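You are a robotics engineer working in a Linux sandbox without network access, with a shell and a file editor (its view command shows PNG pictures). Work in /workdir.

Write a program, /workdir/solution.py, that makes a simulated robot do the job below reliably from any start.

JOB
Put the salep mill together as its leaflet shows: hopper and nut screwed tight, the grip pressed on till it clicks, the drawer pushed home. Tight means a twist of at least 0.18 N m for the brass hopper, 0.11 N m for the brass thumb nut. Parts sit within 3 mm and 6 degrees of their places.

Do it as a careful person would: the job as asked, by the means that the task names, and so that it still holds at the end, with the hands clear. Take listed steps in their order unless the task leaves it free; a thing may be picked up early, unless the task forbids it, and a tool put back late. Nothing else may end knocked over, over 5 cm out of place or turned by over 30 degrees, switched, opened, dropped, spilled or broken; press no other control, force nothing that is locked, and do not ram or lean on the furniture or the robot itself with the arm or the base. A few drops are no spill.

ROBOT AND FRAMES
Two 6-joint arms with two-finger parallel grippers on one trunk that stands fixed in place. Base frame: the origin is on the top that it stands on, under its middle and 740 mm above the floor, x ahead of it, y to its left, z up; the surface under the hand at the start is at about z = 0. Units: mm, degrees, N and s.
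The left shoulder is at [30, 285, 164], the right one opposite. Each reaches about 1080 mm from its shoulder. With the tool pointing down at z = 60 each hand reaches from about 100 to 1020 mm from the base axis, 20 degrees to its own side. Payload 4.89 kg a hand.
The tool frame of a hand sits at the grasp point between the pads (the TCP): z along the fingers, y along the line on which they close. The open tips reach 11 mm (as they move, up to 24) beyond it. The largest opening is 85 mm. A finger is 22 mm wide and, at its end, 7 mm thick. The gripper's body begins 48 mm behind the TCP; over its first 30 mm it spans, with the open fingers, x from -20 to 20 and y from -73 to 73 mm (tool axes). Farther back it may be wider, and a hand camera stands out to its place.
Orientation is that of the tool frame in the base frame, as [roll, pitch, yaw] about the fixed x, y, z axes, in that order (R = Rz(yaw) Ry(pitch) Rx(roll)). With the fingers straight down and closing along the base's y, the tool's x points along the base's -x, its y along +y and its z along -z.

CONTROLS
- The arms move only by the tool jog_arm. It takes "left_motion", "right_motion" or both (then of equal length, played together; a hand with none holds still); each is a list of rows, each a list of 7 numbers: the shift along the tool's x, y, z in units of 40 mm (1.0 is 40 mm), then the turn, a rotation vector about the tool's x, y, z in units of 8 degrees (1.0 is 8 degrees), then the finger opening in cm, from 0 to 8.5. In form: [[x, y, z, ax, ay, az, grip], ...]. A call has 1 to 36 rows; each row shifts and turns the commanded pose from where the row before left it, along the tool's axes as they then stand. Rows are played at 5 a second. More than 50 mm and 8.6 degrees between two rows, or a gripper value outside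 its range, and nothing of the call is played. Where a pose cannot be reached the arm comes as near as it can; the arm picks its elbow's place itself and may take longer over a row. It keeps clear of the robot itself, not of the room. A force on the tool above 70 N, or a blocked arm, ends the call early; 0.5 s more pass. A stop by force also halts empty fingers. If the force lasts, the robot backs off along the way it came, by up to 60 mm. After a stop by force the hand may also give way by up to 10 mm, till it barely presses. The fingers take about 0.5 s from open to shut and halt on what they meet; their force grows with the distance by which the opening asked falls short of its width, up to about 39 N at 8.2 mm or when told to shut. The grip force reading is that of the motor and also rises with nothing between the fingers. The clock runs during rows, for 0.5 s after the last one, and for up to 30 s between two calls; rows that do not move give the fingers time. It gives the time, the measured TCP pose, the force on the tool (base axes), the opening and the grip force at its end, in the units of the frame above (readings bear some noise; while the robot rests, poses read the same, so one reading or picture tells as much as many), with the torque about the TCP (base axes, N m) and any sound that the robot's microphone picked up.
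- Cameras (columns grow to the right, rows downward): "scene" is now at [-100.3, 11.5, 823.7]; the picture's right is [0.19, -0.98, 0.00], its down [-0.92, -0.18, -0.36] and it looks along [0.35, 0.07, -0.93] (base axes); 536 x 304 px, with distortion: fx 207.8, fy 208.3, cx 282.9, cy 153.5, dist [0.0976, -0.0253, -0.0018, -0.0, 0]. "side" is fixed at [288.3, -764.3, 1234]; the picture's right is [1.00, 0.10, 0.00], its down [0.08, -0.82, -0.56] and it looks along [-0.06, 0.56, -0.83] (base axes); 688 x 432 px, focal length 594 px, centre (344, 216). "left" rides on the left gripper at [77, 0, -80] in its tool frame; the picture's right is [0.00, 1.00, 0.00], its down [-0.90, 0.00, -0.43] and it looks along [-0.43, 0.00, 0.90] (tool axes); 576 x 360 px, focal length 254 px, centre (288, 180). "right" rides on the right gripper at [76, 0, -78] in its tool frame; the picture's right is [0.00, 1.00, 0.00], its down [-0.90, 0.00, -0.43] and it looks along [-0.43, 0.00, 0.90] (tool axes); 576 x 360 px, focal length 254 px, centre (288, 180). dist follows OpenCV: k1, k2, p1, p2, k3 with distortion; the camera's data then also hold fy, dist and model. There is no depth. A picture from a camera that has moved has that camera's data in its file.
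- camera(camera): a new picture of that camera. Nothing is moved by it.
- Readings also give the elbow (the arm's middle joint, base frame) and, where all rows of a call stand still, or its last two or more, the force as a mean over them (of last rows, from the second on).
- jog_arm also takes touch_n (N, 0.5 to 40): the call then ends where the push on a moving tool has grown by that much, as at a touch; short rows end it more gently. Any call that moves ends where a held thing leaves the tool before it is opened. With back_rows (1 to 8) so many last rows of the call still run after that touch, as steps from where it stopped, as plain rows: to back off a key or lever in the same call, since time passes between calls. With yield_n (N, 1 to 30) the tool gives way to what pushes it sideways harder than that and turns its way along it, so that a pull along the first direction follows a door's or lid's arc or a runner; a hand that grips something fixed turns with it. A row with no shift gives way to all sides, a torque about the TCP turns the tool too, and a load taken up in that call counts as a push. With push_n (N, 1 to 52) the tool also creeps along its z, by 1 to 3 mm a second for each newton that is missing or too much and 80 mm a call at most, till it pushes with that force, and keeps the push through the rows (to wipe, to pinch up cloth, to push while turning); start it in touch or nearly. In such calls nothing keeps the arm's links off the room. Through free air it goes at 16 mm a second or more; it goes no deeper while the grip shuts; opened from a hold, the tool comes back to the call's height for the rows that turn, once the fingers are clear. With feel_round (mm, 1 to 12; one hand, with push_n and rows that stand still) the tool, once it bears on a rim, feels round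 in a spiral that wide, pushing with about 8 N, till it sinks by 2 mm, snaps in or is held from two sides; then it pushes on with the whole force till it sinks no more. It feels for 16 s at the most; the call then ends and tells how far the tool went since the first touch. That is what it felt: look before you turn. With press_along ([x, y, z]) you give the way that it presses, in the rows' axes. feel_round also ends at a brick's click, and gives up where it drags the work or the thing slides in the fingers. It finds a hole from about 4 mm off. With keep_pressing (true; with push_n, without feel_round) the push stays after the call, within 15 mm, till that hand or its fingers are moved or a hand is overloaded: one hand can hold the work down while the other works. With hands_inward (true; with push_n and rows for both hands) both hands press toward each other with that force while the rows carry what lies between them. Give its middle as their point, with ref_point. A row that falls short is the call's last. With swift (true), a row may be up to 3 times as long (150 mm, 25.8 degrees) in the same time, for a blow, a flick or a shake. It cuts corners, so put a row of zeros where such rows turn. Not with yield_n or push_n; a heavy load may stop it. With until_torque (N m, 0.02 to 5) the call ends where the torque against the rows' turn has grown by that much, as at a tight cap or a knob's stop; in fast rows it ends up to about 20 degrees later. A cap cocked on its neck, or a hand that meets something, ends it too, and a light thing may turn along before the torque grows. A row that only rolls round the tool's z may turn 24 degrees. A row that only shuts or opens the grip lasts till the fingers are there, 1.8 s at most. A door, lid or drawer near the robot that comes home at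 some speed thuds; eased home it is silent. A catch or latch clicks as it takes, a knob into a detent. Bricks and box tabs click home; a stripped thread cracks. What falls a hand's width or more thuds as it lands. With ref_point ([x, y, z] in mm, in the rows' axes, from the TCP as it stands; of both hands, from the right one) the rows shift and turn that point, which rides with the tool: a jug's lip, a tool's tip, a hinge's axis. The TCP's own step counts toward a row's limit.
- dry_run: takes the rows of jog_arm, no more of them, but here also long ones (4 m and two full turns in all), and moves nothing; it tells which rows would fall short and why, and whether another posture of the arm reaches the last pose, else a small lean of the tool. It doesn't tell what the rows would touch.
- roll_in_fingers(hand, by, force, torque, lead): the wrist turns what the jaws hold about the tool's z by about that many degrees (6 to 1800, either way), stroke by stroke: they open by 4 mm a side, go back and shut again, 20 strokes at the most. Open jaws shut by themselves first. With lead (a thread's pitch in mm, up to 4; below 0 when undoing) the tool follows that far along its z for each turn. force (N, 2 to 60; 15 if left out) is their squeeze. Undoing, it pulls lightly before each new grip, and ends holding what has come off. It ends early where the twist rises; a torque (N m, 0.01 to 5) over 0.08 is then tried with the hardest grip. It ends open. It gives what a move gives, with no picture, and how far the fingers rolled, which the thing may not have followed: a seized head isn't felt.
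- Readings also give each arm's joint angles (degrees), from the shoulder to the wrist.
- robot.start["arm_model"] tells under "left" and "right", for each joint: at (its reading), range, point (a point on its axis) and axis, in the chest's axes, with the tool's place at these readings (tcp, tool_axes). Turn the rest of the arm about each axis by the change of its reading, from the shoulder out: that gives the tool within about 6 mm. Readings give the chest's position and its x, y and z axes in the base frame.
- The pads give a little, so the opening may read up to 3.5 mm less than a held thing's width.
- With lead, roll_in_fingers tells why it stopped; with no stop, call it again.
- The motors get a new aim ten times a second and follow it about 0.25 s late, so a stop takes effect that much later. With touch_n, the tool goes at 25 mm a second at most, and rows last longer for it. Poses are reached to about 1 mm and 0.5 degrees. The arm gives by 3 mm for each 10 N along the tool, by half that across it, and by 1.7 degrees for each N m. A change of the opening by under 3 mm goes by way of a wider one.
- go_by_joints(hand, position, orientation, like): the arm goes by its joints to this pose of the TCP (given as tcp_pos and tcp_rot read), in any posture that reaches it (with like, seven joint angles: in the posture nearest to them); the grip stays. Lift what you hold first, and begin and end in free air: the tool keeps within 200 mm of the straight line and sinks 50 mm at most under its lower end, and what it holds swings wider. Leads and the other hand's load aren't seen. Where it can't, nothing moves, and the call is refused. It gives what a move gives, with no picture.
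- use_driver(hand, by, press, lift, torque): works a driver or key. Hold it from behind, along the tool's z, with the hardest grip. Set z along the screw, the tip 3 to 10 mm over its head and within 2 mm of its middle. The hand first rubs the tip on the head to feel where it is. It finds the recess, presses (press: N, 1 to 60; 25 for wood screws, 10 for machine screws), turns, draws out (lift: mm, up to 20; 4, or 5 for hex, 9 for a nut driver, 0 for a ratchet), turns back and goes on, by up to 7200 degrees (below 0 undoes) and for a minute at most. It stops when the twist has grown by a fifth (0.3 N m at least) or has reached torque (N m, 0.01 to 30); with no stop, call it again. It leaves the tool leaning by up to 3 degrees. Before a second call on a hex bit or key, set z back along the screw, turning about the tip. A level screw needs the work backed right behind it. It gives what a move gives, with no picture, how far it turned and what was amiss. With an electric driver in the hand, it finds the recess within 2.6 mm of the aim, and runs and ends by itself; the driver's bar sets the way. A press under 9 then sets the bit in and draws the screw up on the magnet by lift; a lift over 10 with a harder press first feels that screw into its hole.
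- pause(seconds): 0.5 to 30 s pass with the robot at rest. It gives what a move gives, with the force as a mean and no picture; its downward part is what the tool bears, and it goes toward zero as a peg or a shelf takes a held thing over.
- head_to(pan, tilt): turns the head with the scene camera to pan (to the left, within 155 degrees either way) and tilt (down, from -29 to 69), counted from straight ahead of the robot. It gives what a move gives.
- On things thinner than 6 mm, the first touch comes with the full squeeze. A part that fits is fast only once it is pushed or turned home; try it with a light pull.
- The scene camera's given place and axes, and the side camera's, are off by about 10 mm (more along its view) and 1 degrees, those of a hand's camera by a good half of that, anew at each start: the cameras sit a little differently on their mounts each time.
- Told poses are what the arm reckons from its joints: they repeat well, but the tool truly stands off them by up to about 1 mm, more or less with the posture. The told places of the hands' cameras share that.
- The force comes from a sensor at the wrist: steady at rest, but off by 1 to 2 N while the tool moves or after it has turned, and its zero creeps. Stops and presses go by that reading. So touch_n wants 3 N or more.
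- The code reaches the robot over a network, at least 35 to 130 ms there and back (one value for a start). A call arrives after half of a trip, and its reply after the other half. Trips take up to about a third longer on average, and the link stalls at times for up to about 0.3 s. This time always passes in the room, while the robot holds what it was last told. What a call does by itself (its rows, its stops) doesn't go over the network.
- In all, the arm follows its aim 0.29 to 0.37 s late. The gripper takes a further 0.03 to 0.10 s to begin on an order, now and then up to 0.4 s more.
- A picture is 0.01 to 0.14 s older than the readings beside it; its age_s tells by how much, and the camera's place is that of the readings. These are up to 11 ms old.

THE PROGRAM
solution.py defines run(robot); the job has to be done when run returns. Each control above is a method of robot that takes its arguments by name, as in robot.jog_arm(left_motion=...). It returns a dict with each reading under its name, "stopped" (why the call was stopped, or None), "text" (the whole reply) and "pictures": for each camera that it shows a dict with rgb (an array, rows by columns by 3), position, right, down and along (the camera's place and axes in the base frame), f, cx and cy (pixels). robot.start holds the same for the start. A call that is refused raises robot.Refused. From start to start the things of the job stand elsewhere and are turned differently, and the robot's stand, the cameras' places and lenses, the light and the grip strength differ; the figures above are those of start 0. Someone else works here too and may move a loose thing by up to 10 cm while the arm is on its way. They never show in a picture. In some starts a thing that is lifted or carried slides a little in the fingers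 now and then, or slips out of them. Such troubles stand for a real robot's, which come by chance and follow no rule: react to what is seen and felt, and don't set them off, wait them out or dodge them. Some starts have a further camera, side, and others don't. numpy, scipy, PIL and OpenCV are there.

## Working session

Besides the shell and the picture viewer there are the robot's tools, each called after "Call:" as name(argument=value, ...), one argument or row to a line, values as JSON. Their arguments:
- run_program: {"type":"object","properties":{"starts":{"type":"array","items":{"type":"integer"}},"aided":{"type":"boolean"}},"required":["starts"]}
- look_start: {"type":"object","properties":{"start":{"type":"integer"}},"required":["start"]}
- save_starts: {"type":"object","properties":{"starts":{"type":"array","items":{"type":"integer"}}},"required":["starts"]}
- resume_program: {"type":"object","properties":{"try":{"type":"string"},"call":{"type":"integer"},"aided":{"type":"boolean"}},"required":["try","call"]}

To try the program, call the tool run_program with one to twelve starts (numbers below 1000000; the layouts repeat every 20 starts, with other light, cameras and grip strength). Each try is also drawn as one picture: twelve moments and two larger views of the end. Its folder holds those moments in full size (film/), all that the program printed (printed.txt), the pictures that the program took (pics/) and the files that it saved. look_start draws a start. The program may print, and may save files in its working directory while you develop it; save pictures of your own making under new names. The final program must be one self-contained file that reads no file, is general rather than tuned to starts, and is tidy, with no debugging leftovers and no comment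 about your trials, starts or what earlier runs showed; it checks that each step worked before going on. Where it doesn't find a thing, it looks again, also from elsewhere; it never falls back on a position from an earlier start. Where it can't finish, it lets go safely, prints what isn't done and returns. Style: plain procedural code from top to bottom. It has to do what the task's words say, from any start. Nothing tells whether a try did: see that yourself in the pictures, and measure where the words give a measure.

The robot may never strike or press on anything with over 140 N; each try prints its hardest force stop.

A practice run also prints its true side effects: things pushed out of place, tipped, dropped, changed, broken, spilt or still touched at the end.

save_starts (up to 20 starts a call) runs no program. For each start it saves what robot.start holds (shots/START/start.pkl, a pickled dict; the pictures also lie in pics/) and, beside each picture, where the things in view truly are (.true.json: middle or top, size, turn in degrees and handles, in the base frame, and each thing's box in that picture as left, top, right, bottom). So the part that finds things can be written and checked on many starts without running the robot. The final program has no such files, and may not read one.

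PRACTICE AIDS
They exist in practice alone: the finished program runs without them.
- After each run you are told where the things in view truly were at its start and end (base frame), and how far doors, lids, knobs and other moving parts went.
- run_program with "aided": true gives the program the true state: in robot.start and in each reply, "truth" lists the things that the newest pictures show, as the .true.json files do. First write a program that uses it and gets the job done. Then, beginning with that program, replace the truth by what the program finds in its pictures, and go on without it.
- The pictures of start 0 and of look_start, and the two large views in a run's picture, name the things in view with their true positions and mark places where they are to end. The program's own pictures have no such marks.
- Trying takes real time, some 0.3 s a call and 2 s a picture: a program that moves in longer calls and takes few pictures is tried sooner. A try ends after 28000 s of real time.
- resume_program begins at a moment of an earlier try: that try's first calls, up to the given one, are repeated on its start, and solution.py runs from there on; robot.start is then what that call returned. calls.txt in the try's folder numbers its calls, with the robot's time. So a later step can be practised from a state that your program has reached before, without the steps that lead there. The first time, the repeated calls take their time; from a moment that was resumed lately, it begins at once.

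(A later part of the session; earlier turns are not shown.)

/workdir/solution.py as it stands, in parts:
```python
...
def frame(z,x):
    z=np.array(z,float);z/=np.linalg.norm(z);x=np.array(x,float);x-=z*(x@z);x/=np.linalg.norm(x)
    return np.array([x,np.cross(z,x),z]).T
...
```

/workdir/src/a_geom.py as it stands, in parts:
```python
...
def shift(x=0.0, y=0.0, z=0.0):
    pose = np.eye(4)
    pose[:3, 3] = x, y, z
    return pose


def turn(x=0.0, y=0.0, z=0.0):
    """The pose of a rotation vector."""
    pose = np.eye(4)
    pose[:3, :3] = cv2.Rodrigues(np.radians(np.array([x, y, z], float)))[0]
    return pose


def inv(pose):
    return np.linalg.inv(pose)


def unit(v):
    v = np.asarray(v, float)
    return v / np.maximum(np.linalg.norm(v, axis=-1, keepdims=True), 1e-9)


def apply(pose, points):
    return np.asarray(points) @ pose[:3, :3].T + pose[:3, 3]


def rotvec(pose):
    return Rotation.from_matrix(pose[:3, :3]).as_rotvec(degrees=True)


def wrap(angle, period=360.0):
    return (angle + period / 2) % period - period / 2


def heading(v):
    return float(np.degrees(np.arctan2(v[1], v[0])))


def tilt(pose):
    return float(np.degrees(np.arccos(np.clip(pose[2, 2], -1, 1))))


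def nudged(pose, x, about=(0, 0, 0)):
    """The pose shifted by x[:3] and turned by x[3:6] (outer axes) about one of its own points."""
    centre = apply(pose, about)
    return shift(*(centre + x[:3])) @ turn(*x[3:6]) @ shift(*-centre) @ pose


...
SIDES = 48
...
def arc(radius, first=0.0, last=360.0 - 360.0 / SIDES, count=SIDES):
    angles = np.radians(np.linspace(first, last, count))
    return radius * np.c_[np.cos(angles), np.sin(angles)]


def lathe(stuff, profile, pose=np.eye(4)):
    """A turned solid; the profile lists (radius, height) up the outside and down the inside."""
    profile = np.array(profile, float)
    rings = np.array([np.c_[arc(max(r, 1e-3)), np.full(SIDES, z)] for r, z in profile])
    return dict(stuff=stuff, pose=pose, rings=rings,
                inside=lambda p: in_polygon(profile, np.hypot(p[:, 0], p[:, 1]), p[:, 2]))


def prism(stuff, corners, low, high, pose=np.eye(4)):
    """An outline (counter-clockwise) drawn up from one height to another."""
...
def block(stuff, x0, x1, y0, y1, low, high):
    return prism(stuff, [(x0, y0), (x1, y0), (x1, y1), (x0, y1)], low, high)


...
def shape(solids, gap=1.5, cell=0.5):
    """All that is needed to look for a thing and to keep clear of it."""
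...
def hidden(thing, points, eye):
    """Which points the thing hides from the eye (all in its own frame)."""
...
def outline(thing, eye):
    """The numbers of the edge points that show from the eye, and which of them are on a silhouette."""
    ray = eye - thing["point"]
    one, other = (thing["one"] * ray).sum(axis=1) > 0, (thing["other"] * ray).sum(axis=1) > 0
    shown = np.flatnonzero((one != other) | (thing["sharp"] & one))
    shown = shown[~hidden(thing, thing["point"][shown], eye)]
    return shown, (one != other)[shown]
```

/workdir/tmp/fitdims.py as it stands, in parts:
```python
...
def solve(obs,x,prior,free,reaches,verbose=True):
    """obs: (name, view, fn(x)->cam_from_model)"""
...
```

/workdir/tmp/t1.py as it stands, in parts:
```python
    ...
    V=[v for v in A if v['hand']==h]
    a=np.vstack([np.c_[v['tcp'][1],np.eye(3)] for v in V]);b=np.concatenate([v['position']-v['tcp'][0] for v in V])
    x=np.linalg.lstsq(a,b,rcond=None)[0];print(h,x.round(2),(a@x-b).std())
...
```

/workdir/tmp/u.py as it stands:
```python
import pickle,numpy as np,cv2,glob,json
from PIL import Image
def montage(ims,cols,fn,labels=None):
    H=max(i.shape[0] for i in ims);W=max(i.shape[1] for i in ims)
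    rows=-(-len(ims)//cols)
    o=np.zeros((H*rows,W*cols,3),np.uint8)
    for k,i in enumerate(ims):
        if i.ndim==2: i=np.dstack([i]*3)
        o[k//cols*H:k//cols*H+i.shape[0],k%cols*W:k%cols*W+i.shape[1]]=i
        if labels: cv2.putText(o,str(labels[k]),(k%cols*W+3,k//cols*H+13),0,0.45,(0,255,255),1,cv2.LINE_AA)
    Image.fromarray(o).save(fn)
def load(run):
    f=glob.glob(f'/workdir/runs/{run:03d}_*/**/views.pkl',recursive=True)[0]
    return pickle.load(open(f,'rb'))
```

View /workdir/tmp/m.png

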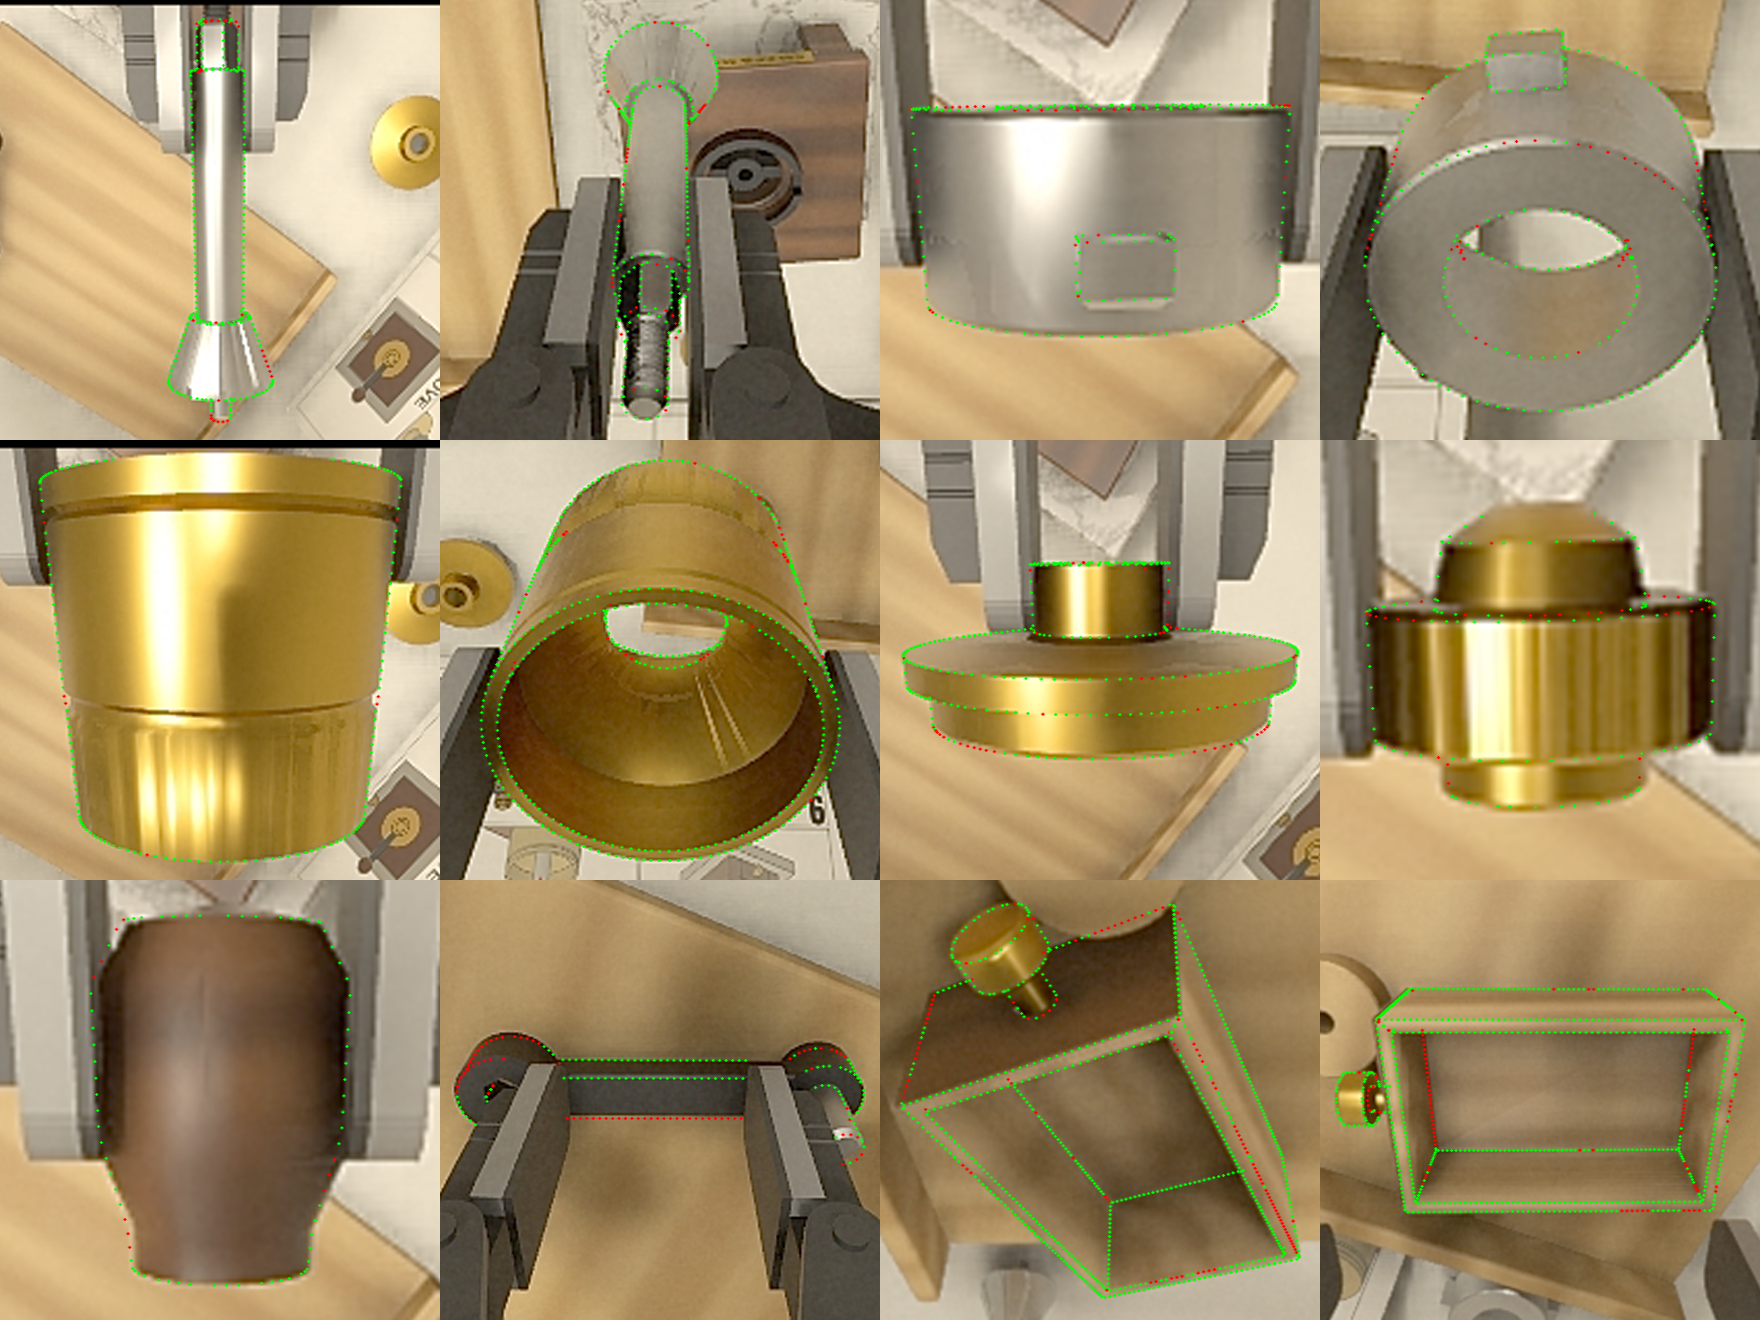

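```bash
cd /workdir && cat > src/b_models.py <<'E'


# ---------------------------------------------------------------- the things (origin: on the axis, at the foot)

WALNUT, WOOD, BRASS, STEEL, IRON, STONE = range(1, 7)
HEX = arc(3 ** -0.5, 30, 330, 6)
CRANK_THROW = 72.0


def make_things():
    half_collar = np.vstack([arc(24.25, 13, 167, 22), arc(20.55, 164.6, 15.4, 22)])
    box = [
        block(STONE, -69.6, 69.6, -69.6, 69.6, 0, 21.6),
        prism(WALNUT, [(-49.7, -49.7), (-32, -49.7), (-32, 40), (32, 40), (32, -49.7), (49.7, -49.7),
                       (49.7, 49.7), (-49.7, 49.7)], 21.6, 60),
        block(WALNUT, -52.55, 52.55, -52.55, 52.55, 60, 69.9),
        block(BRASS, -30, 30, -52.9, -52.55, 62, 69.6),
        prism(IRON, half_collar, 69.9, 80), prism(IRON, -half_collar, 69.9, 80),
        lathe(IRON, [(3.28, 70.3), (8.06, 70.3), (8.06, 70.6), (3.28, 70.6)])]
    drawer = [
        prism(WOOD, [(-28.4, -44.4), (28.4, -44.4), (28.4, 44.4), (-28.4, 44.4), (-28.4, -44.399), (-25.2, -41.199),
                     (-25.2, 41.2), (25.2, 41.2), (25.2, -41.2), (-25.2, -41.2)], 0, 33.6),
        block(WOOD, -25.2, 25.2, -41.2, 41.2, 0, 4),
        lathe(BRASS, [(0, 0), (3.7, 0), (3.7, 10.3), (7.8, 10.3), (7.8, 17.6), (0, 17.6)],
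              shift(0, -44.4, 17.2) @ turn(90, 0, 0))]
    spindle = [
        lathe(STEEL, [(0, 0), (2.6, 0), (2.6, 11.8), (14.2, 11.8), (7.7, 29.4), (6, 29.4), (6, 84), (0, 84)]),
        prism(STEEL, 8.05 * HEX, 84, 93), lathe(STEEL, [(0, 93), (2.95, 93), (2.95, 105), (0, 105)])]
    ring = [
        lathe(STEEL, [(15.6, 0), (19.6, 0), (19.6, 20), (10.9, 20), (9.7, 12)]),
        block(STEEL, 19.3, 24, -4.2, 4.2, 4, 9.5), block(STEEL, -24, -19.3, -4.2, 4.2, 4, 9.5)]
    hopper = [lathe(BRASS, [(24.7, 0), (28.85, 0), (28.95, 55), (26.4, 55), (26.4, 42), (12.8, 24), (12.8, 20), (24.7, 20)])]
    cover = [lathe(BRASS, [(23.5, 0), (25.9, 0), (25.9, 6), (29, 6), (29, 10), (10, 12.7), (10, 21.8), (6.6, 21.8),
                           (6.6, 6), (23.5, 6)])]
    eye = np.vstack([arc(11.05, 30, 389.99, SIDES + 1), 8.45 * arc(3 ** -0.5, 389.99, 30, 7)])
    crank = [
        prism(IRON, eye, 0, 9),
        prism(IRON, np.vstack([[(9.4, 5.7), (9.4, -5.7)], arc(9.1, -141, 141, 36) + [CRANK_THROW, 0]]), 1, 8.7),
        lathe(STEEL, [(0, 8.7), (3.95, 8.7), (3.95, 24.6), (0, 24.6)], shift(CRANK_THROW))]
    nut = [lathe(BRASS, [(0, 8), (3.05, 8), (3.05, 0), (7.4, 0), (7.4, 4.1), (12.85, 4.1), (12.85, 13.2), (7.8, 13.2),
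                         (7.05, 17.8), (3.5, 19.8), (0, 20.5)])]
    grip = [lathe(WALNUT, [(0, 16), (3.9, 16), (3.9, 0), (8.9, 0), (9.3, 4), (11.7, 12.8), (11.95, 25.8), (9.05, 31),
                           (0, 32.5)])]
    things = {name: shape(solids) for name, solids in dict(
        drawer=drawer, spindle=spindle, ring=ring, hopper=hopper, cover=cover, crank=crank, nut=nut, grip=grip).items()}
    things["box"] = shape(box, 2.0, 1.0)
    things["pad"] = shape([block(STEEL, -10.9, 10.9, 0, 4, -37.4, -0.1)])
    things["finger"] = shape([block(IRON, -12, 12, -1, 14, -39, 1), block(IRON, -20, 20, -1, 40, -70, -26)], 6.0, 1.5)
    return things


THINGS = make_things()


def tip_reach(opening):
    """How far the finger tips stand out beyond the TCP."""
    return 11 + 57.15 * (np.sqrt(1 - (opening / 114.3 - 0.095) ** 2) - 0.761)


def pad_poses(opening):
    return [turn(0, 0, side) @ shift(0, opening / 2, tip_reach(opening)) for side in (0, 180)]
E
cat > src/c_fit.py <<'E'


# ---------------------------------------------------------------- fitting outlines to the hand cameras' pictures

HANDS = ("left", "right")
NOMINAL_MOUNT = shift(77, 0, -80) @ turn(0, -25.52, 0) @ turn(0, 0, 90)
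OPPONENT = np.array([[1 / 3, 1.5, 0], [1 / 3, -1.5, 1], [1 / 3, 0, -1]], np.float32)
mounts = {hand: NOMINAL_MOUNT for hand in HANDS}


def camera_pose(view):
    return view["tool"] @ mounts[view["hand"]]


def project(view, in_camera, points):
    q = apply(in_camera, points)
    return q[..., :2] / np.maximum(q[..., 2:], 1.0) * view["f"] + view["centre"]


def sample(image, uv, how=cv2.INTER_LINEAR):
    uv = uv.astype(np.float32)
    return cv2.remap(image, uv[..., 0], uv[..., 1], how, borderMode=cv2.BORDER_REPLICATE)


def in_sight(view, in_camera, points, blockers):
    """Which points lie in the picture with no blocker (thing, pose in the camera's frame) before them."""
    uv = project(view, in_camera, points)
    free = (uv > 3).all(axis=1) & (uv < np.array(view["image"].shape[1::-1]) - 4).all(axis=1)
    for thing, pose in blockers:
        back = inv(pose)
        free[free] = ~hidden(thing, apply(back @ in_camera, points[free]), back[:3, 3])
    return free


def blockers_of(view, others=()):
    """The fingers, what they hold and the given (name, pose) things, as the camera sees them."""
    in_tool = [("finger", pose) for pose in pad_poses(view["opening"])] + view["held"]
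    return ([(THINGS[name], inv(mounts[view["hand"]]) @ pose) for name, pose in in_tool]
            + [(THINGS[name], inv(camera_pose(view)) @ pose) for name, pose in others])


def edge_normals(view, in_camera, thing, shown):
    uv = project(view, in_camera, thing["point"][shown])
    ahead = project(view, in_camera, thing["point"][shown] + 0.01 * thing["along"][shown])
    return uv, unit((ahead - uv)[:, ::-1] * [1, -1])


def nearest_edges(view, uv, normal, reach):
    """For each point: how many pixels off along its normal the likeliest edge is, and how plain it is (0 to 1)."""
    steps = np.arange(-reach - 1, reach + 1.01, 0.5)
    line = uv[:, None] + steps[:, None] * normal[:, None]
    across = (normal[:, ::-1] * [1, -1])[:, None]
    colours = sum(sample(view["image"], line + k * across, cv2.INTER_CUBIC) for k in (-1, 0, 1))
    slope = np.linalg.norm((colours[:, 2:] - colours[:, :-2]) / colours.mean(axis=1, keepdims=True) @ OPPONENT, axis=2)
    slope = ndimage.gaussian_filter1d(slope, 0.8, axis=1)
    before, here, after = slope[:, :-2], slope[:, 1:-1], slope[:, 2:]
    plain = ((here >= before) & (here > after)) * here ** 2 / (here ** 2 + 0.05 ** 2)
    offset = steps[2:-2] + 0.25 * (before - after) / np.minimum(before - 2 * here + after, -1e-9)
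    best = np.arange(len(uv)), (plain * np.sqrt(here) * np.exp(-2 * (steps[2:-2] / reach) ** 2)).argmax(axis=1)
    return np.where(plain[best] > 0, offset[best], 0), plain[best]


def align(sights, spread, reaches):
    """Find the numbers x, expected within +-spread, that lay outlines on the pictures' edges.

    A sight is (thing, view, blockers, place); place(x) is the thing's pose in the camera's frame.
    Returns x and, for each sight, the share of its outline that met an edge and its number of points.
    """
    x, stiffness = np.zeros(len(spread)), 4 / np.square(spread)
    shown, result = [None] * len(sights), np.zeros((len(sights), 2))
    for k, reach in enumerate(reaches):
        rows = []
        for i, (thing, view, blockers, place) in enumerate(sights):
            pose = place(x)
            if k in (0, len(reaches) // 2):
                shown[i] = outline(thing, inv(pose)[:3, 3])[0]
                shown[i] = shown[i][in_sight(view, pose, thing["point"][shown[i]], blockers)]
            if len(shown[i]) < 5:
                result[i] = 0
                continue
            uv, normal = edge_normals(view, pose, thing, shown[i])
            offset, plain = nearest_edges(view, uv, normal, reach)
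            slopes = [((project(view, place(x + step), thing["point"][shown[i]]) - uv) * normal).sum(axis=1) * 1e3
                      for step in 1e-3 * np.eye(len(x))]
            rows.append(np.column_stack(slopes + [offset, plain]))
            result[i] = np.mean(plain * np.exp(-(offset / 0.9) ** 2)), len(plain)
        if not rows:
            break
        rows = np.vstack(rows)
        slopes, offset, plain = rows[:, :-2], rows[:, -2], rows[:, -1]
        step = np.zeros(len(x))
        for _ in range(5):
            weight = plain / (1 + ((offset - slopes @ step) / max(0.4, reach / 4)) ** 2)
            step = np.linalg.solve(slopes.T @ (slopes * weight[:, None]) + np.diag(stiffness),
                                   slopes.T @ (weight * offset) - stiffness * x)
        x = x + step
    return x, result


def fit(name, pose, views, spread, reaches=(6, 4, 3, 2, 2), others=()):
    """Refine a thing's pose (spread: of its shift and turn, base axes). Returns it and how well it fits."""
    thing = THINGS[name]
    sights = [(thing, view, blockers_of(view, others),
               lambda x, back=inv(camera_pose(view)): back @ nudged(pose, x, thing["middle"])) for view in views]
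    x, result = align(sights, spread, reaches)
    return nudged(pose, x, thing["middle"]), result[:, 0] @ result[:, 1] / (result[:, 1].sum() + 5)


def fit_mount(hand, box, views, reaches):
    """Refine how the camera sits on the hand, from the box seen from several sides and from the finger pads."""
    old = mounts[hand]

    def mount(x):
        return old @ shift(*x[:3]) @ turn(*x[3:6])

    sights = [(THINGS["box"], view, blockers_of(view),
               lambda x, tool=view["tool"]: inv(tool @ mount(x)) @ nudged(box, x[6:], (0, 0, 70))) for view in views]
    sights += [(THINGS["pad"], view, [], lambda x, pad=pad: inv(mount(x)) @ pad)
               for view in views if 15 < view["opening"] < 45 for pad in pad_poses(view["opening"])]
    x, result = align(sights, [5, 5, 5, 1, 1, 1, 10, 10, 0.5, 0.2, 0.2, 5], reaches)
    mounts[hand] = mount(x)
    return nudged(box, x[6:], (0, 0, 70)), result[:len(views), 0]
E
cat > src/d_motion.py <<'E'


# ---------------------------------------------------------------- moving the hands

DOWN = np.diag([-1.0, 1.0, -1.0, 1.0])
link = {}       # the robot and its latest readings
aims = {}       # hand -> the pose that it was last told to take
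jaws = {}       # hand -> the opening that it was last told to take
held = {}       # hand -> (name, pose in the tool's frame) of what it holds


def tool_pose(hand):
    pose = shift(*link["readings"][hand + "_tcp_pos"])
    pose[:3, :3] = Rotation.from_euler("xyz", link["readings"][hand + "_tcp_rot"], degrees=True).as_matrix()
    return pose


def opening_of(hand):
    return link["readings"][hand + "_opening"]


def force_on(hand):
    return np.array(link["readings"][hand + "_ft_force"], float)


def rows_between(start, goal, opening, pace=36.0, spin=8.0):
    """Rows of jog_arm for a straight move, at most pace mm and spin degrees each."""
    way, twist = goal[:3, 3] - start[:3, 3], rotvec(inv(start) @ goal)
    count = max(1, int(np.ceil(max(np.linalg.norm(way) / pace, np.linalg.norm(twist) / spin))))
    return [[*((start @ turn(*twist * k / count))[:3, :3].T @ way / count / 40).tolist(),
             *(twist / count / 8).tolist(), float(opening) / 10] for k in range(count)]


def still_rows(hand, count):
    return [[0, 0, 0, 0, 0, 0, float(jaws[hand]) / 10]] * count


def jog(hand, rows, **options):
    """Play rows; returns why they were cut short, or None."""
    for first in range(0, len(rows), 36):
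        link["readings"] = link["robot"].jog_arm(**{hand + "_motion": rows[first:first + 36]}, **options)
        if link["readings"]["stopped"]:
            break
    return link["readings"]["stopped"]


def move(hand, *goals, pace=36.0, rest=0, **options):
    """Go straight through the given poses; returns why the hand stopped short, or None."""
    rows = []
    for start, goal in zip((aims[hand],) + goals, goals):
        rows += rows_between(start, goal, jaws[hand], pace)
    stopped = jog(hand, rows + still_rows(hand, rest), **options)
    off = inv(goals[-1]) @ tool_pose(hand)
    if stopped or np.linalg.norm(off[:3, 3]) > 2.5 or np.linalg.norm(rotvec(off)) > 1.5:
        aims[hand] = tool_pose(hand)
    else:
        aims[hand] = goals[-1] @ shift(*0.4 * off[:3, 3]) @ turn(*0.4 * rotvec(off))
    return stopped


def settle(hand, goal, point=(0, 0, 0), within=0.3):
    """Bring a point of the tool (its own frame) sideways to where it is at the goal, through the joints' play."""
    for attempt in range(8):
        miss = apply(tool_pose(hand), point) - apply(goal, point)
        if np.linalg.norm(miss[:2]) < within + 0.03 * attempt and abs(miss[2]) < 1.0:
            return
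        aims[hand] = shift(*0.3 * np.clip(miss, -1, 1)) @ aims[hand]
        move(hand, goal, rest=1)


def set_jaws(hand, opening):
    jaws[hand] = float(np.clip(opening, 0, 85))
    jog(hand, still_rows(hand, 3))


def look(hand):
    picture = link["robot"].camera(camera=hand)["pictures"][hand]
    return dict(hand=hand, tool=tool_pose(hand), opening=opening_of(hand), held=[held[hand]] if hand in held else [],
                image=picture["rgb"].astype(np.float32) + 12, f=picture["f"],
                centre=np.array([picture["cx"], picture["cy"]]) - 0.5)
E
cat > src/dev.py <<'E'


# ================================================================ development only
import pickle
NAMES={'box':'mill box','spindle':'burr spindle','ring':'ring burr','hopper':'brass hopper','cover':'hopper cover','nut':'brass thumb nut','grip':'wooden grip','crank':'mill crank','drawer':'powder drawer'}
CENTRE={'box':(0,0,40),'spindle':(0,0,53),'ring':(0,0,10),'hopper':(0,0,27.5),'cover':(0,0,11),'nut':(0,0,10.25),'grip':(0,0,16.25),'crank':(35,0,12.5),'drawer':(0,-9,17)}
TRUTH={}
VIEWS=[]
LOG=open('log.txt','w')
class Spy:
    def __init__(self,robot):
        self.robot=robot;self.start=robot.start;self.Refused=robot.Refused;self.n=0;self.note(robot.start)
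    def note(self,r):
        for t in r.get('truth') or []: TRUTH[t['name']]=t
    def __getattr__(self,name):
        def call(**kw):
            self.n+=1
            r=getattr(self.robot,name)(**kw);self.note(r)
            h=kw.get('hand') or ('left' if 'left_motion' in kw else 'right')
            opts={k:(len(v) if k.endswith('motion') else v) for k,v in kw.items()}
            extra=[l for l in r['text'].split('\n') if not l.startswith(('left','right','chest','head','time_s'))]
            print(self.n,name,opts,r.get('time_s'),*[r.get(h+k,'') for k in('_tcp_pos','_tcp_rot','_ft_force','_wrist_torque','_opening','_finger_force')],extra or '',file=LOG,flush=True)
            if name=='camera': self.pic=r
            return r
        return call
_look=look
def look(hand):
    v=_look(hand)
    import traceback
    VIEWS.append({**{k:x for k,x in v.items() if k in('hand','tool','opening','held','f','centre')},'rgb':link['robot'].pic['pictures'][hand]['rgb'],'truth':dict(TRUTH),'call':link['robot'].n,'mount':mounts[hand],'by':[f.name for f in traceback.extract_stack()[-5:-1]]})
    return v
def say(*a):
    print(*a);print('#',*a,file=LOG,flush=True)
def dump(): pickle.dump(VIEWS,open('views.pkl','wb'))
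def true_pose(n):
    t=TRUTH[NAMES[n]]
    return shift(*t['centre'])@turn(0,0,t['yaw'])@shift(*-np.array(CENTRE[n],float))
def brief(T): return f'{np.round(T[:3,3],1).tolist()} yaw {heading(T[:3,0]):.1f} tilt {tilt(T):.1f}'
def tell(n):
    t=TRUTH.get(NAMES[n]);return t and f"true {n} {t['centre']} yaw {t['yaw']} tilt {t['tilt']} z {t['foot_top_z']}"
E
cat > src/test1.py <<'E'
HOME={'left':shift(350,420,300)@DOWN,'right':shift(350,-420,300)@DOWN}
W={}
def at(p,yaw): return shift(*p)@turn(0,0,yaw)@DOWN
def travel(h,goal,z=260):
    a=aims[h].copy();a[2,3]=max(z,a[2,3]);b=goal.copy();b[2,3]=max(z,b[2,3])
    ya,yb=heading(-a[:3,0]),heading(-b[:3,0])
    move(h,a,at((a[:3,3]+b[:3,3])/2,(ya+yb)/2),b,goal,rest=1)
def begin(robot):
    link.update(robot=Spy(robot),readings=robot.start)
    for h in HANDS: aims[h]=tool_pose(h);jaws[h]=min(85,opening_of(h))
def calib(h):
    jaws[h]=30;V=[]
    for yaw,z in((-70,150),(0,200),(70,150)):
        b=true_pose('box');travel(h,at(b[:3,3]+[0,0,z],yaw)@shift(-20),z=200);V.append(look(h))
    W['box'],sc=fit_mount(h,true_pose('box'),V,(24,16,12,8,6,4,3,2,2))
    m=inv(NOMINAL_MOUNT)@mounts[h];say(h,'mount',m[:3,3].round(2).tolist(),rotvec(m).round(2).tolist(),sc,brief(W['box']),tell('box'))
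def pick(h,n,G,width):
    P=true_pose(n);jaws[h]=min(85,width+14)
    travel(h,shift(0,0,45)@P@G);v=look(h)
    P,sc=fit(n,true_pose(n),[v],[2,2,.3,.3,.3,2]);say(n,brief(P),sc,tell(n))
    move(h,P@G,pace=12,rest=1);settle(h,P@G);T=tool_pose(h)
    set_jaws(h,0);H=inv(T)@P
    move(h,shift(0,0,50)@aims[h],pace=12,rest=1);v=look(h)
    Q,sc=fit(n,v['tool']@H,[v],[1,1,.3,1,1,2]);H2=inv(v['tool'])@Q
    say('held',opening_of(h),brief(inv(H)@H2),sc);held[h]=(n,H2)
def over(h,seat,gap,others=()):
    n,H=held[h]
    travel(h,W['box']@shift(0,0,gap)@seat@inv(H),z=290);v=look(h)
    B,sc=fit('box',W['box'],[v],[2,2,.2,.1,.1,2],others=[(o,W['box']@SEAT[o]) for o in others]);say('box',brief(B),sc,tell('box'));W['box']=B
def goal(h,seat,gap): return W['box']@shift(0,0,gap)@seat@inv(held[h][1])
def where(h): return brief(inv(W['box'])@tool_pose(h)@held[h][1])+f' F {force_on(h)}'
def lower(h,seat,gap):
    move(h,goal(h,seat,gap),pace=8,rest=1);settle(h,goal(h,seat,gap),held[h][1][:3,3]);say('above',where(h))
    s=move(h,goal(h,seat,-2),pace=1.5,touch_n=5);say('down',where(h),s)
def release(h):
    n=held.pop(h)[0];set_jaws(h,opening_of(h)+10);aims[h]=tool_pose(h)
    move(h,shift(0,0,40)@aims[h],pace=12,rest=1);look(h);say(tell(n),tell('box'))
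def press(h,f=12,**kw):
    s=jog(h,still_rows(h,6),push_n=f,**kw);aims[h]=tool_pose(h);say('press',where(h),s)
SEAT=dict(drawer=shift(0,-5,22),spindle=shift(0,0,58.7),ring=shift(0,0,70),hopper=shift(0,0,70),cover=shift(0,0,119),crank=shift(0,0,142.8),nut=shift(0,0,151.8),grip=shift(72,0,151.8))
def grasp(z,width,yaw,x=0,y=0): return at((x,y,z+tip_reach(width)),yaw)
def rel(n,yaw): return yaw-heading(true_pose(n)[:3,0])
def free_seat(h,n,yaw):
    Q=inv(W['box'])@at((0,0,0),yaw)@held[h][1]
    return SEAT[n]@turn(0,0,heading(Q[:3,0]))
def do_drawer(h='left'):
    pick(h,'drawer',grasp(14,57,90,0,-26),57)
    over(h,shift(0,-100,1.8)@SEAT['drawer'],50)
    g=goal(h,shift(0,-100,1.8)@SEAT['drawer'],0);move(h,g,pace=10,rest=1);settle(h,g);say(where(h));look(h)
    s=move(h,goal(h,shift(0,-46,1.8)@SEAT['drawer'],0),pace=4,touch_n=5);say(where(h),s)
    release(h)
    jaws[h]=0;g=W['box']@grasp(31,0,90,0,-132)
    move(h,shift(0,0,45)@g,g,pace=12)
    s=move(h,W['box']@grasp(31,0,90,0,-74),pace=2,touch_n=4);say(brief(inv(W['box'])@tool_pose(h)),force_on(h),s)
    move(h,W['box']@grasp(31,0,90,0,-95),W['box']@grasp(90,0,90,0,-95),rest=1);look(h);say(tell('drawer'),tell('box'),brief(inv(true_pose('box'))@true_pose('drawer')))
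def do_spindle(h='left'):
    y=wrap(rel('spindle',0))
    pick(h,'spindle',grasp(62,12,y),12)
    seat=SEAT['spindle']@turn(0,0,60*round(heading(free_seat(h,'spindle',0)[:3,0])/60))
    over(h,seat,35);lower(h,seat,14);press(h);release(h)
def do_ring(h='left'):
    pick(h,'ring',grasp(11,39,-90),39)
    seat=SEAT['ring']@turn(0,0,180)
    over(h,seat,100,['spindle']);lower(h,seat,14);press(h);release(h)
def do_hopper(h='left'):
    pick(h,'hopper',grasp(30,58,rel('hopper',0)),58)
    seat=free_seat(h,'hopper',0)
    over(h,seat,100,['spindle','ring']);lower(h,seat,14);press(h,8)
    r=link['readings']=link['robot'].roll_in_fingers(hand=h,by=1080,force=20,torque=0.25,lead=2);aims[h]=tool_pose(h);say(where(h));release(h)
def run(robot):
    begin(robot)
    try:
        for h in HANDS: travel(h,HOME[h],360)
        calib('right');travel('right',HOME['right']);calib('left')
        do_drawer();do_spindle();do_ring();do_hopper()
        travel('left',HOME['left'])
    finally: dump()
E
cat src/a_geom.py src/b_models.py src/c_fit.py src/d_motion.py src/dev.py src/test1.py > solution.py; cd tmp; time python3 ../solution.py
```

```text
real	0m2.099s
user	0m2.641s
sys	0m0.310s
```

Call:
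run_program(
  starts=[17],
  aided=true,
)

```text
start 17: the program ran to its end; ended at 236 s after 102 calls; force stops 0; side effects: none; picture: runs/007_start17/film.png
truly, at the start (base frame, mm): mill box middle [305.0, -9.0, 40.0], turned -132.0 degrees; powder drawer middle [446.0, 220.0, 27.0], turned 23.0 degrees; burr spindle middle [486.0, 338.0, 53.0], turned -169.0 degrees; ring burr middle [546.0, 247.0, 10.0], turned 97.0 degrees; hopper cover middle [401.0, -170.0, 21.0], turned -172.0 degrees; mill crank middle [495.0, -334.0, 13.0], turned -173.0 degrees; brass hopper middle [246.0, 143.0, 38.0], turned -28.0 degrees; brass thumb nut middle [255.0, -256.0, 20.0], turned -108.0 degrees; wooden grip middle [392.0, -276.0, 26.0], turned -54.0 degrees; mill leaflet middle [620.0, -7.0, 133.0], turned -90.0 degrees; crank board middle [378.0, -222.0, 16.0], turned -90.0 degrees; burr board middle [378.0, 208.0, 16.0], turned -90.0 degrees
truly, at the end (base frame, mm): mill box middle [304.0, -7.0, 40.0], turned -138.0 degrees; powder drawer middle [295.0, 4.0, 39.0], turned -138.0 degrees; burr spindle middle [303.0, -7.0, 112.0], turned 163.0 degrees; ring burr middle [304.0, -7.0, 80.0], turned 43.0 degrees; hopper cover middle [401.0, -170.0, 21.0], turned -172.0 degrees; mill crank middle [495.0, -334.0, 13.0], turned -173.0 degrees; brass hopper middle [304.0, -7.0, 98.0], turned -48.0 degrees; brass thumb nut middle [255.0, -256.0, 20.0], turned -108.0 degrees; wooden grip middle [392.0, -276.0, 26.0], turned -54.0 degrees; crank board middle [378.0, -222.0, 16.0], turned -90.0 degrees; burr board middle [378.0, 208.0, 16.0], turned -90.0 degrees; purple t-shirt middle [317.0, -745.0, 29.0], its own corners (two of the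 hem, then the upper outer ends) [[338.0, -696.0, 2.0], [332.0, -762.0, 1.0], [336.0, -828.0, 1.0], [280.0, -679.0, 1.0]], the middle of its top edge [306.0, -797.0, 24.0], 20% lying open
now lies on the row's line, as far along as the tool got
true drawer [295.0, 1.0, 39.0] yaw -132.0 tilt 0 z [22.0, 56.0] true box [305.0, -9.0, 40.0] yaw -132.0 tilt 0 z [0.0, 80.0] [-0.7, -5.1, 22.0] yaw 0.0 tilt 0.0
spindle [486.2, 338.4, 0.0] yaw -169.0 tilt 0.2 0.6695925502173818 true spindle [486.0, 338.0, 53.0] yaw -169.0 tilt 0 z [0.0, 106.0]
held 11.5 [-0.1, -0.5, -0.0] yaw 0.1 tilt 0.4 0.6503632476852257
box [304.6, -8.1, 0.2] yaw -131.2 tilt 0.2 0.6063117329273363 true box [305.0, -9.0, 40.0] yaw -132.0 tilt 0 z [0.0, 80.0]
above [-0.1, -0.1, 72.5] yaw -59.7 tilt 0.3 F [ 0.6  1.1 -0.7]
down [-0.1, 0.3, 58.6] yaw -59.7 tilt 0.3 F [0.6 0.6 1.8] None
press [-0.2, 0.3, 58.6] yaw -59.7 tilt 0.4 F [-1.4  1.8 10.4] None
true spindle [305.0, -9.0, 112.0] yaw 169.0 tilt 0 z [59.0, 165.0] true box [305.0, -9.0, 40.0] yaw -132.0 tilt 0 z [0.0, 80.0]
ring [546.1, 247.4, 0.0] yaw 97.3 tilt 0.0 0.6414305974585031 true ring [546.0, 247.0, 10.0] yaw 97.0 tilt 0 z [0.0, 20.0]
held 38.5 [-0.1, -0.2, -0.0] yaw -0.2 tilt 0.2 0.5431553092795947
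box [304.9, -8.2, 0.2] yaw -131.2 tilt 0.2 0.6216494116911707 true box [305.0, -9.0, 40.0] yaw -132.0 tilt 0 z [0.0, 80.0]
above [0.2, -0.3, 83.8] yaw -180.0 tilt 0.3 F [-0.4 -0.7 -1.8]
down [-0.0, 0.4, 82.6] yaw -179.9 tilt 0.3 F [-0.3  0.2  0.9] stopped in row 4 (left hand): the force on the tool changed by as much as was asked; the commanded pose now lies on the row's line, as far along as the tool got
press [-0.0, 1.2, 82.7] yaw -179.9 tilt 0.2 F [-0.7  1.3 12.4] None
true ring [306.0, -9.0, 80.0] yaw 49.0 tilt 0 z [70.0, 90.0] true box [305.0, -9.0, 40.0] yaw -132.0 tilt 0 z [0.0, 80.0]
hopper [246.2, 143.1, 10.4] yaw -27.9 tilt 0.2 0.7620087488074252 true hopper [246.0, 143.0, 38.0] yaw -28.0 tilt 0 z [10.0, 65.0]
held 56.2 [0.4, 0.7, -0.0] yaw 0.3 tilt 0.6 0.7113909413957049
box [304.5, -8.2, 0.1] yaw -131.3 tilt 0.2 0.6886932193995685 true box [305.0, -9.0, 40.0] yaw -132.0 tilt 0 z [0.0, 80.0]
above [-0.3, 0.3, 84.0] yaw 103.2 tilt 0.1 F [ 0.8  3.1 -0.9]
down [-0.0, 0.4, 74.4] yaw 103.2 tilt 0.2 F [ 1.6 -0.7 -2.4] stopped in row 9 (left hand): the force on the tool changed by as much as was asked; the commanded pose now lies on the row's line, as far along as the tool got
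press [-0.0, 0.4, 74.4] yaw 103.2 tilt 0.2 F [-0.8 -2.2  7.2] None
[-0.7, -1.8, 70.9] yaw -34.5 tilt 0.3 F [-2.6 -6.2 -1. ]
true hopper [304.0, -7.0, 98.0] yaw -48.0 tilt 0 z [70.0, 125.0] true box [304.0, -7.0, 40.0] yaw -138.0 tilt 0 z [0.0, 80.0]
```

```bash
cd /workdir; head -9 runs/007_start17/printed.txt | cut -c1-200; tail -9 runs/007_start17/log.txt | cut -c1-600; grep -v '^#' runs/007_start17/log.txt | grep -E "\['|\[\"" | cut -c1-330 | head -8
```

```text
right mount [-1.52, -2.15, 11.0] [0.3, -0.0, 0.27] [0.60045565 0.63105403 0.66993787] [304.7, -9.0, -0.2] yaw -131.8 tilt 0.1 true box [305.0, -9.0, 40.0] yaw -132.0 tilt 0 z [0.0, 80.0]
left mount [4.19, -2.0, -0.9] [0.08, 1.4, -0.12] [0.68266798 0.67536073 0.64213234] [304.7, -8.6, 0.2] yaw -131.2 tilt 0.1 true box [305.0, -9.0, 40.0] yaw -132.0 tilt 0 z [0.0, 80.0]
drawer [441.2, 258.1, 10.2] yaw 23.3 tilt 0.2 0.6512090416413484 true drawer [446.0, 250.0, 27.0] yaw 23.0 tilt 0 z [10.0, 44.0]
held 58.1 [-0.2, 0.4, 0.1] yaw 0.0 tilt 0.2 0.5740807459043753
box [304.8, -7.2, 0.2] yaw -131.9 tilt 0.1 0.5860228360249852 true box [305.0, -9.0, 40.0] yaw -132.0 tilt 0 z [0.0, 80.0]
[-0.3, -105.0, 23.3] yaw 0.3 tilt 0.3 F [-2.  -2.3 -0.3]
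[0.3, -50.3, 23.2] yaw -0.2 tilt 0.1 F [ 0.2  1.1 -0.9] None
true drawer [260.0, 32.0, 39.0] yaw -132.0 tilt 0 z [22.0, 56.0] true box [305.0, -9.0, 40.0] yaw -132.0 tilt 0 z [0.0, 80.0]
[-0.1, -78.1, 55.9] yaw -89.8 tilt 179.9 [-0.4  0.6 -0.1] stopped in row 30 (left hand): the force on the tool changed by as much as was asked; the commanded pose now lies on the row's line, as far al
97 jog_arm {'left_motion': 6, 'push_n': 8} 178.2 [305.0, -8.6, 123.6] [179.8, -0.3, 179.9] [-0.8, -2.2, 7.2] [0.18, 0.11, 0.01] 55.9 40.0 
# press [-0.0, 0.4, 74.4] yaw 103.2 tilt 0.2 F [-0.8 -2.2  7.2] None
98 roll_in_fingers {'hand': 'left', 'by': 1080, 'force': 20, 'torque': 0.25, 'lead': 2} 227.7 [304.1, -6.8, 120.1] [-179.8, -0.1, 42.2] [-2.6, -6.2, -1.0] [0.86, -0.29, -0.18] 70.7 0.0 ['fingers rolled: 686.0', 'strokes: 6', 'stopped: the twist at the wrist rose to the torque asked for']
# [-0.7, -1.8, 70.9] yaw -34.5 tilt 0.3 F [-2.6 -6.2 -1. ]
99 jog_arm {'left_motion': 3} 229.2 [304.1, -6.8, 120.1] [-179.8, -0.1, 42.2] [-2.6, -6.2, -0.9] [0.86, -0.3, -0.17] 80.7 0.0 
100 jog_arm {'left_motion': 5} 230.9 [303.9, -6.6, 160.3] [-179.8, -0.1, 42.2] [-2.8, -6.1, -1.6] [0.86, -0.34, -0.17] 80.7 0.1 
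101 camera {'camera': 'left'} None       ['taken']
# true hopper [304.0, -7.0, 98.0] yaw -48.0 tilt 0 z [70.0, 125.0] true box [304.0, -7.0, 40.0] yaw -138.0 tilt 0 z [0.0, 80.0]
102 jog_arm {'left_motion': 23} 236.4 [347.5, 419.6, 300.7] [-179.9, 0.0, -179.8] [0.8, -0.5, -0.2] [0.09, 0.1, -0.02] 80.7 0.1 
4 camera {'camera': 'right'} None       ['taken']
6 camera {'camera': 'right'} None       ['taken']
8 camera {'camera': 'right'} None       ['taken']
11 camera {'camera': 'left'} None       ['taken']
13 camera {'camera': 'left'} None       ['taken']
15 camera {'camera': 'left'} None       ['taken']
17 camera {'camera': 'left'} None       ['taken']
21 camera {'camera': 'left'} None       ['taken']
```

```bash
cd /workdir/tmp && cat > t2.py <<'E'
from u import *
exec(open('../solution.py').read())
def prep(V):
    for v in V:
        v['image']=v['rgb'].astype(np.float32)+12
        if 'tool' not in v:
            v['tool']=np.eye(4);v['tool'][:3,3],v['tool'][:3,:3]=v['tcp'];v['held']=[];v['centre']=np.array([287.5,179.5])
    return V
V=prep(load(7));A=prep(load(5))
def show(h,vs,b,tag):
    mounts[h]=NOMINAL_MOUNT
    B,sc=fit_mount(h,b,vs,(24,16,12,8,6,4,3,2,2));B,sc=fit_mount(h,B,vs,(4,3,2,2))
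    m=inv(NOMINAL_MOUNT)@mounts[h];print(tag,m[:3,3].round(2).tolist(),rotvec(m).round(2).tolist(),sc.round(2),brief(B))
    for v in vs:
        P,s=fit('box',B,[v],[3,3,3,.1,.1,2]);print('    ',(P[:3,3]-B[:3,3]).round(2),round(heading(P[:3,0])-heading(B[:3,0]),2),round(s,2))
b=shift(305,-9)@turn(0,0,-132)
show('left',V[3:6],b,'run7');show('left',A[2:7],b,'run5');show('right',V[0:3],b,'run7')
for f in sorted(glob.glob('../runs/007_start17/pics/*.json'))[4:10]:
    j=json.load(open(f));v=V[sorted(glob.glob('../runs/007_start17/pics/*.json'))[4:10].index(f)]
    C=v['tool']@NOMINAL_MOUNT;R=np.eye(4);R[:3,:3]=np.array([j['right'],j['down'],j['along']]).T
    print(f[-16:],(j['position']-C[:3,3]).round(2),rotvec(inv(C)@R).round(2),j['age_s'])
a=np.array(Image.open('../runs/007_start17/pics/000_left.png')).astype(int);c=np.array(Image.open('../runs/005_start17/pics/000_left.png'));print(abs(a-c).mean())
E
python3 t2.py
```

```text
run7 [5.29, -2.7, -0.24] [-0.06, 1.04, 0.2] [0.74 0.75 0.76] [304.7, -8.5, -0.4] yaw -131.7 tilt 0.2
     [ 0.02 -0.03 -0.09] 0.01 0.74
     [-0.09  0.01  0.06] -0.0 0.75
     [ 0.04  0.06 -0.18] -0.0 0.76
run5 [4.93, -2.85, -0.88] [-0.17, 1.19, -0.46] [0.69 0.65 0.65 0.67 0.73] [304.7, -8.8, -0.1] yaw -131.0 tilt 0.1
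     [-0.07  0.16  0.14] -0.02 0.71
     [ 0.23 -0.03  0.01] 0.04 0.69
     [-0.06 -0.13  0.06] -0.02 0.66
     [-0.21  0.1  -0.03] 0.02 0.7
     [ 0.09  0.07 -0.21] -0.01 0.74
run7 [-1.65, -2.29, 11.56] [0.33, 0.04, 0.26] [0.63 0.65 0.67] [304.6, -9.0, -0.8] yaw -131.7 tilt 0.1
     [ 0.   -0.03  0.01] -0.06 0.63
     [-0.07  0.02  0.03] 0.06 0.64
     [ 0.02  0.06 -0.23] 0.03 0.68
s/005_right.json [-0.21 -0.56 -0.7 ] [-0.05  0.07  0.  ] 0.048
s/008_right.json [ 0.06 -0.47 -0.43] [-0.11 -0.07  0.02] 0.029
s/010_right.json [ 0.05 -0.36 -0.47] [ 0.01 -0.09 -0.01] 0.034
cs/014_left.json [-1.16  0.91 -0.57] [-0.09  0.09  0.05] 0.048
cs/017_left.json [-1.42  1.07 -0.63] [-0.1  -0.   -0.02] 0.029
cs/019_left.json [-1.56  1.03 -0.73] [ 0.07 -0.07 -0.08] 0.044
0.0
```

```bash
cd /workdir && cat > src/test2.py <<'E'
def tz(h): return link['readings'][h+'_wrist_torque'][2]
def restore():
    mounts['left']=NOMINAL_MOUNT@shift(5.29,-2.7,-.24)@turn(-.06,1.04,.2)
    mounts['right']=NOMINAL_MOUNT@shift(-1.65,-2.29,11.56)@turn(.33,.04,.26)
    W['box']=shift(304.7,-8.5,-.4)@turn(0,0,-131.7)
def roll(h,**kw):
    r=link['readings']=link['robot'].roll_in_fingers(hand=h,**kw);aims[h]=tool_pose(h);jaws[h]=opening_of(h)
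    say('roll',kw,r['time_s'],r.get('fingers rolled'),r['stopped'],[l for l in r['text'].split('\n') if 'stopped' in l],brief(tool_pose(h)),tz(h))
def curve(h,n,limit,step):
    say('open',tz(h));set_jaws(h,0);t0=tz(h);say('shut',t0,force_on(h))
    for i in range(25):
        g=aims[h]@turn(0,0,step);jog(h,rows_between(aims[h],g,0)+still_rows(h,2));aims[h]=g
        say(i,round(heading(tool_pose(h)[:3,0]),1),tz(h),TRUTH[NAMES[n]]['yaw'],TRUTH['mill box']['yaw'])
        if abs(tz(h)-t0)>limit: break
    set_jaws(h,opening_of(h)+10);say('open',tz(h))
def do_cover(h='right'):
    pick(h,'cover',grasp(13.5,20,rel('cover',0)),20)
    seat=free_seat(h,'cover',0)
    over(h,seat,55,['hopper']);lower(h,seat,50);press(h,8);release(h)
def do_crank(h='right'):
    pick(h,'crank',grasp(1,11,180,18),11)
    seat=SEAT['crank']
    over(h,seat,35,['hopper','cover']);lower(h,seat,25);press(h,8);release(h)
def do_nut(h='right'):
    pick(h,'nut',grasp(3,26,rel('nut',0)),26)
    seat=free_seat(h,'nut',0)
    over(h,seat,30,['hopper','cover','crank']);lower(h,seat,16);press(h,6)
    roll(h,by=1800,force=10,torque=0.05,lead=1);say(tell('nut'),tell('crank'));curve(h,'nut',.16,2);release(h)
def do_grip(h='right'):
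    pick(h,'grip',grasp(8,24,rel('grip',0)),24)
    seat=free_seat(h,'grip',0)
    over(h,seat,30,['hopper','cover','crank']);lower(h,seat,20)
    for f in (8,15,22,30): press(h,f);say(tell('grip'),tell('box'))
    release(h)
def run(robot):
    begin(robot);restore()
    try:
        h='left';jaws[h]=0;held[h]=('hopper',inv(tool_pose(h))@shift(304.7,-8.5,74.4))
        roll(h,by=1080,force=10,torque=0.07,lead=2);say(tell('hopper'),tell('box'))
        curve(h,'hopper',0.3,2);release(h);travel(h,HOME[h])
        do_cover();do_crank();do_nut();do_grip();travel('right',HOME['right'])
    finally: dump()
E
cat src/a_geom.py src/b_models.py src/c_fit.py src/d_motion.py src/dev.py src/test1.py src/test2.py > solution.py
```

```text
(no output)
```

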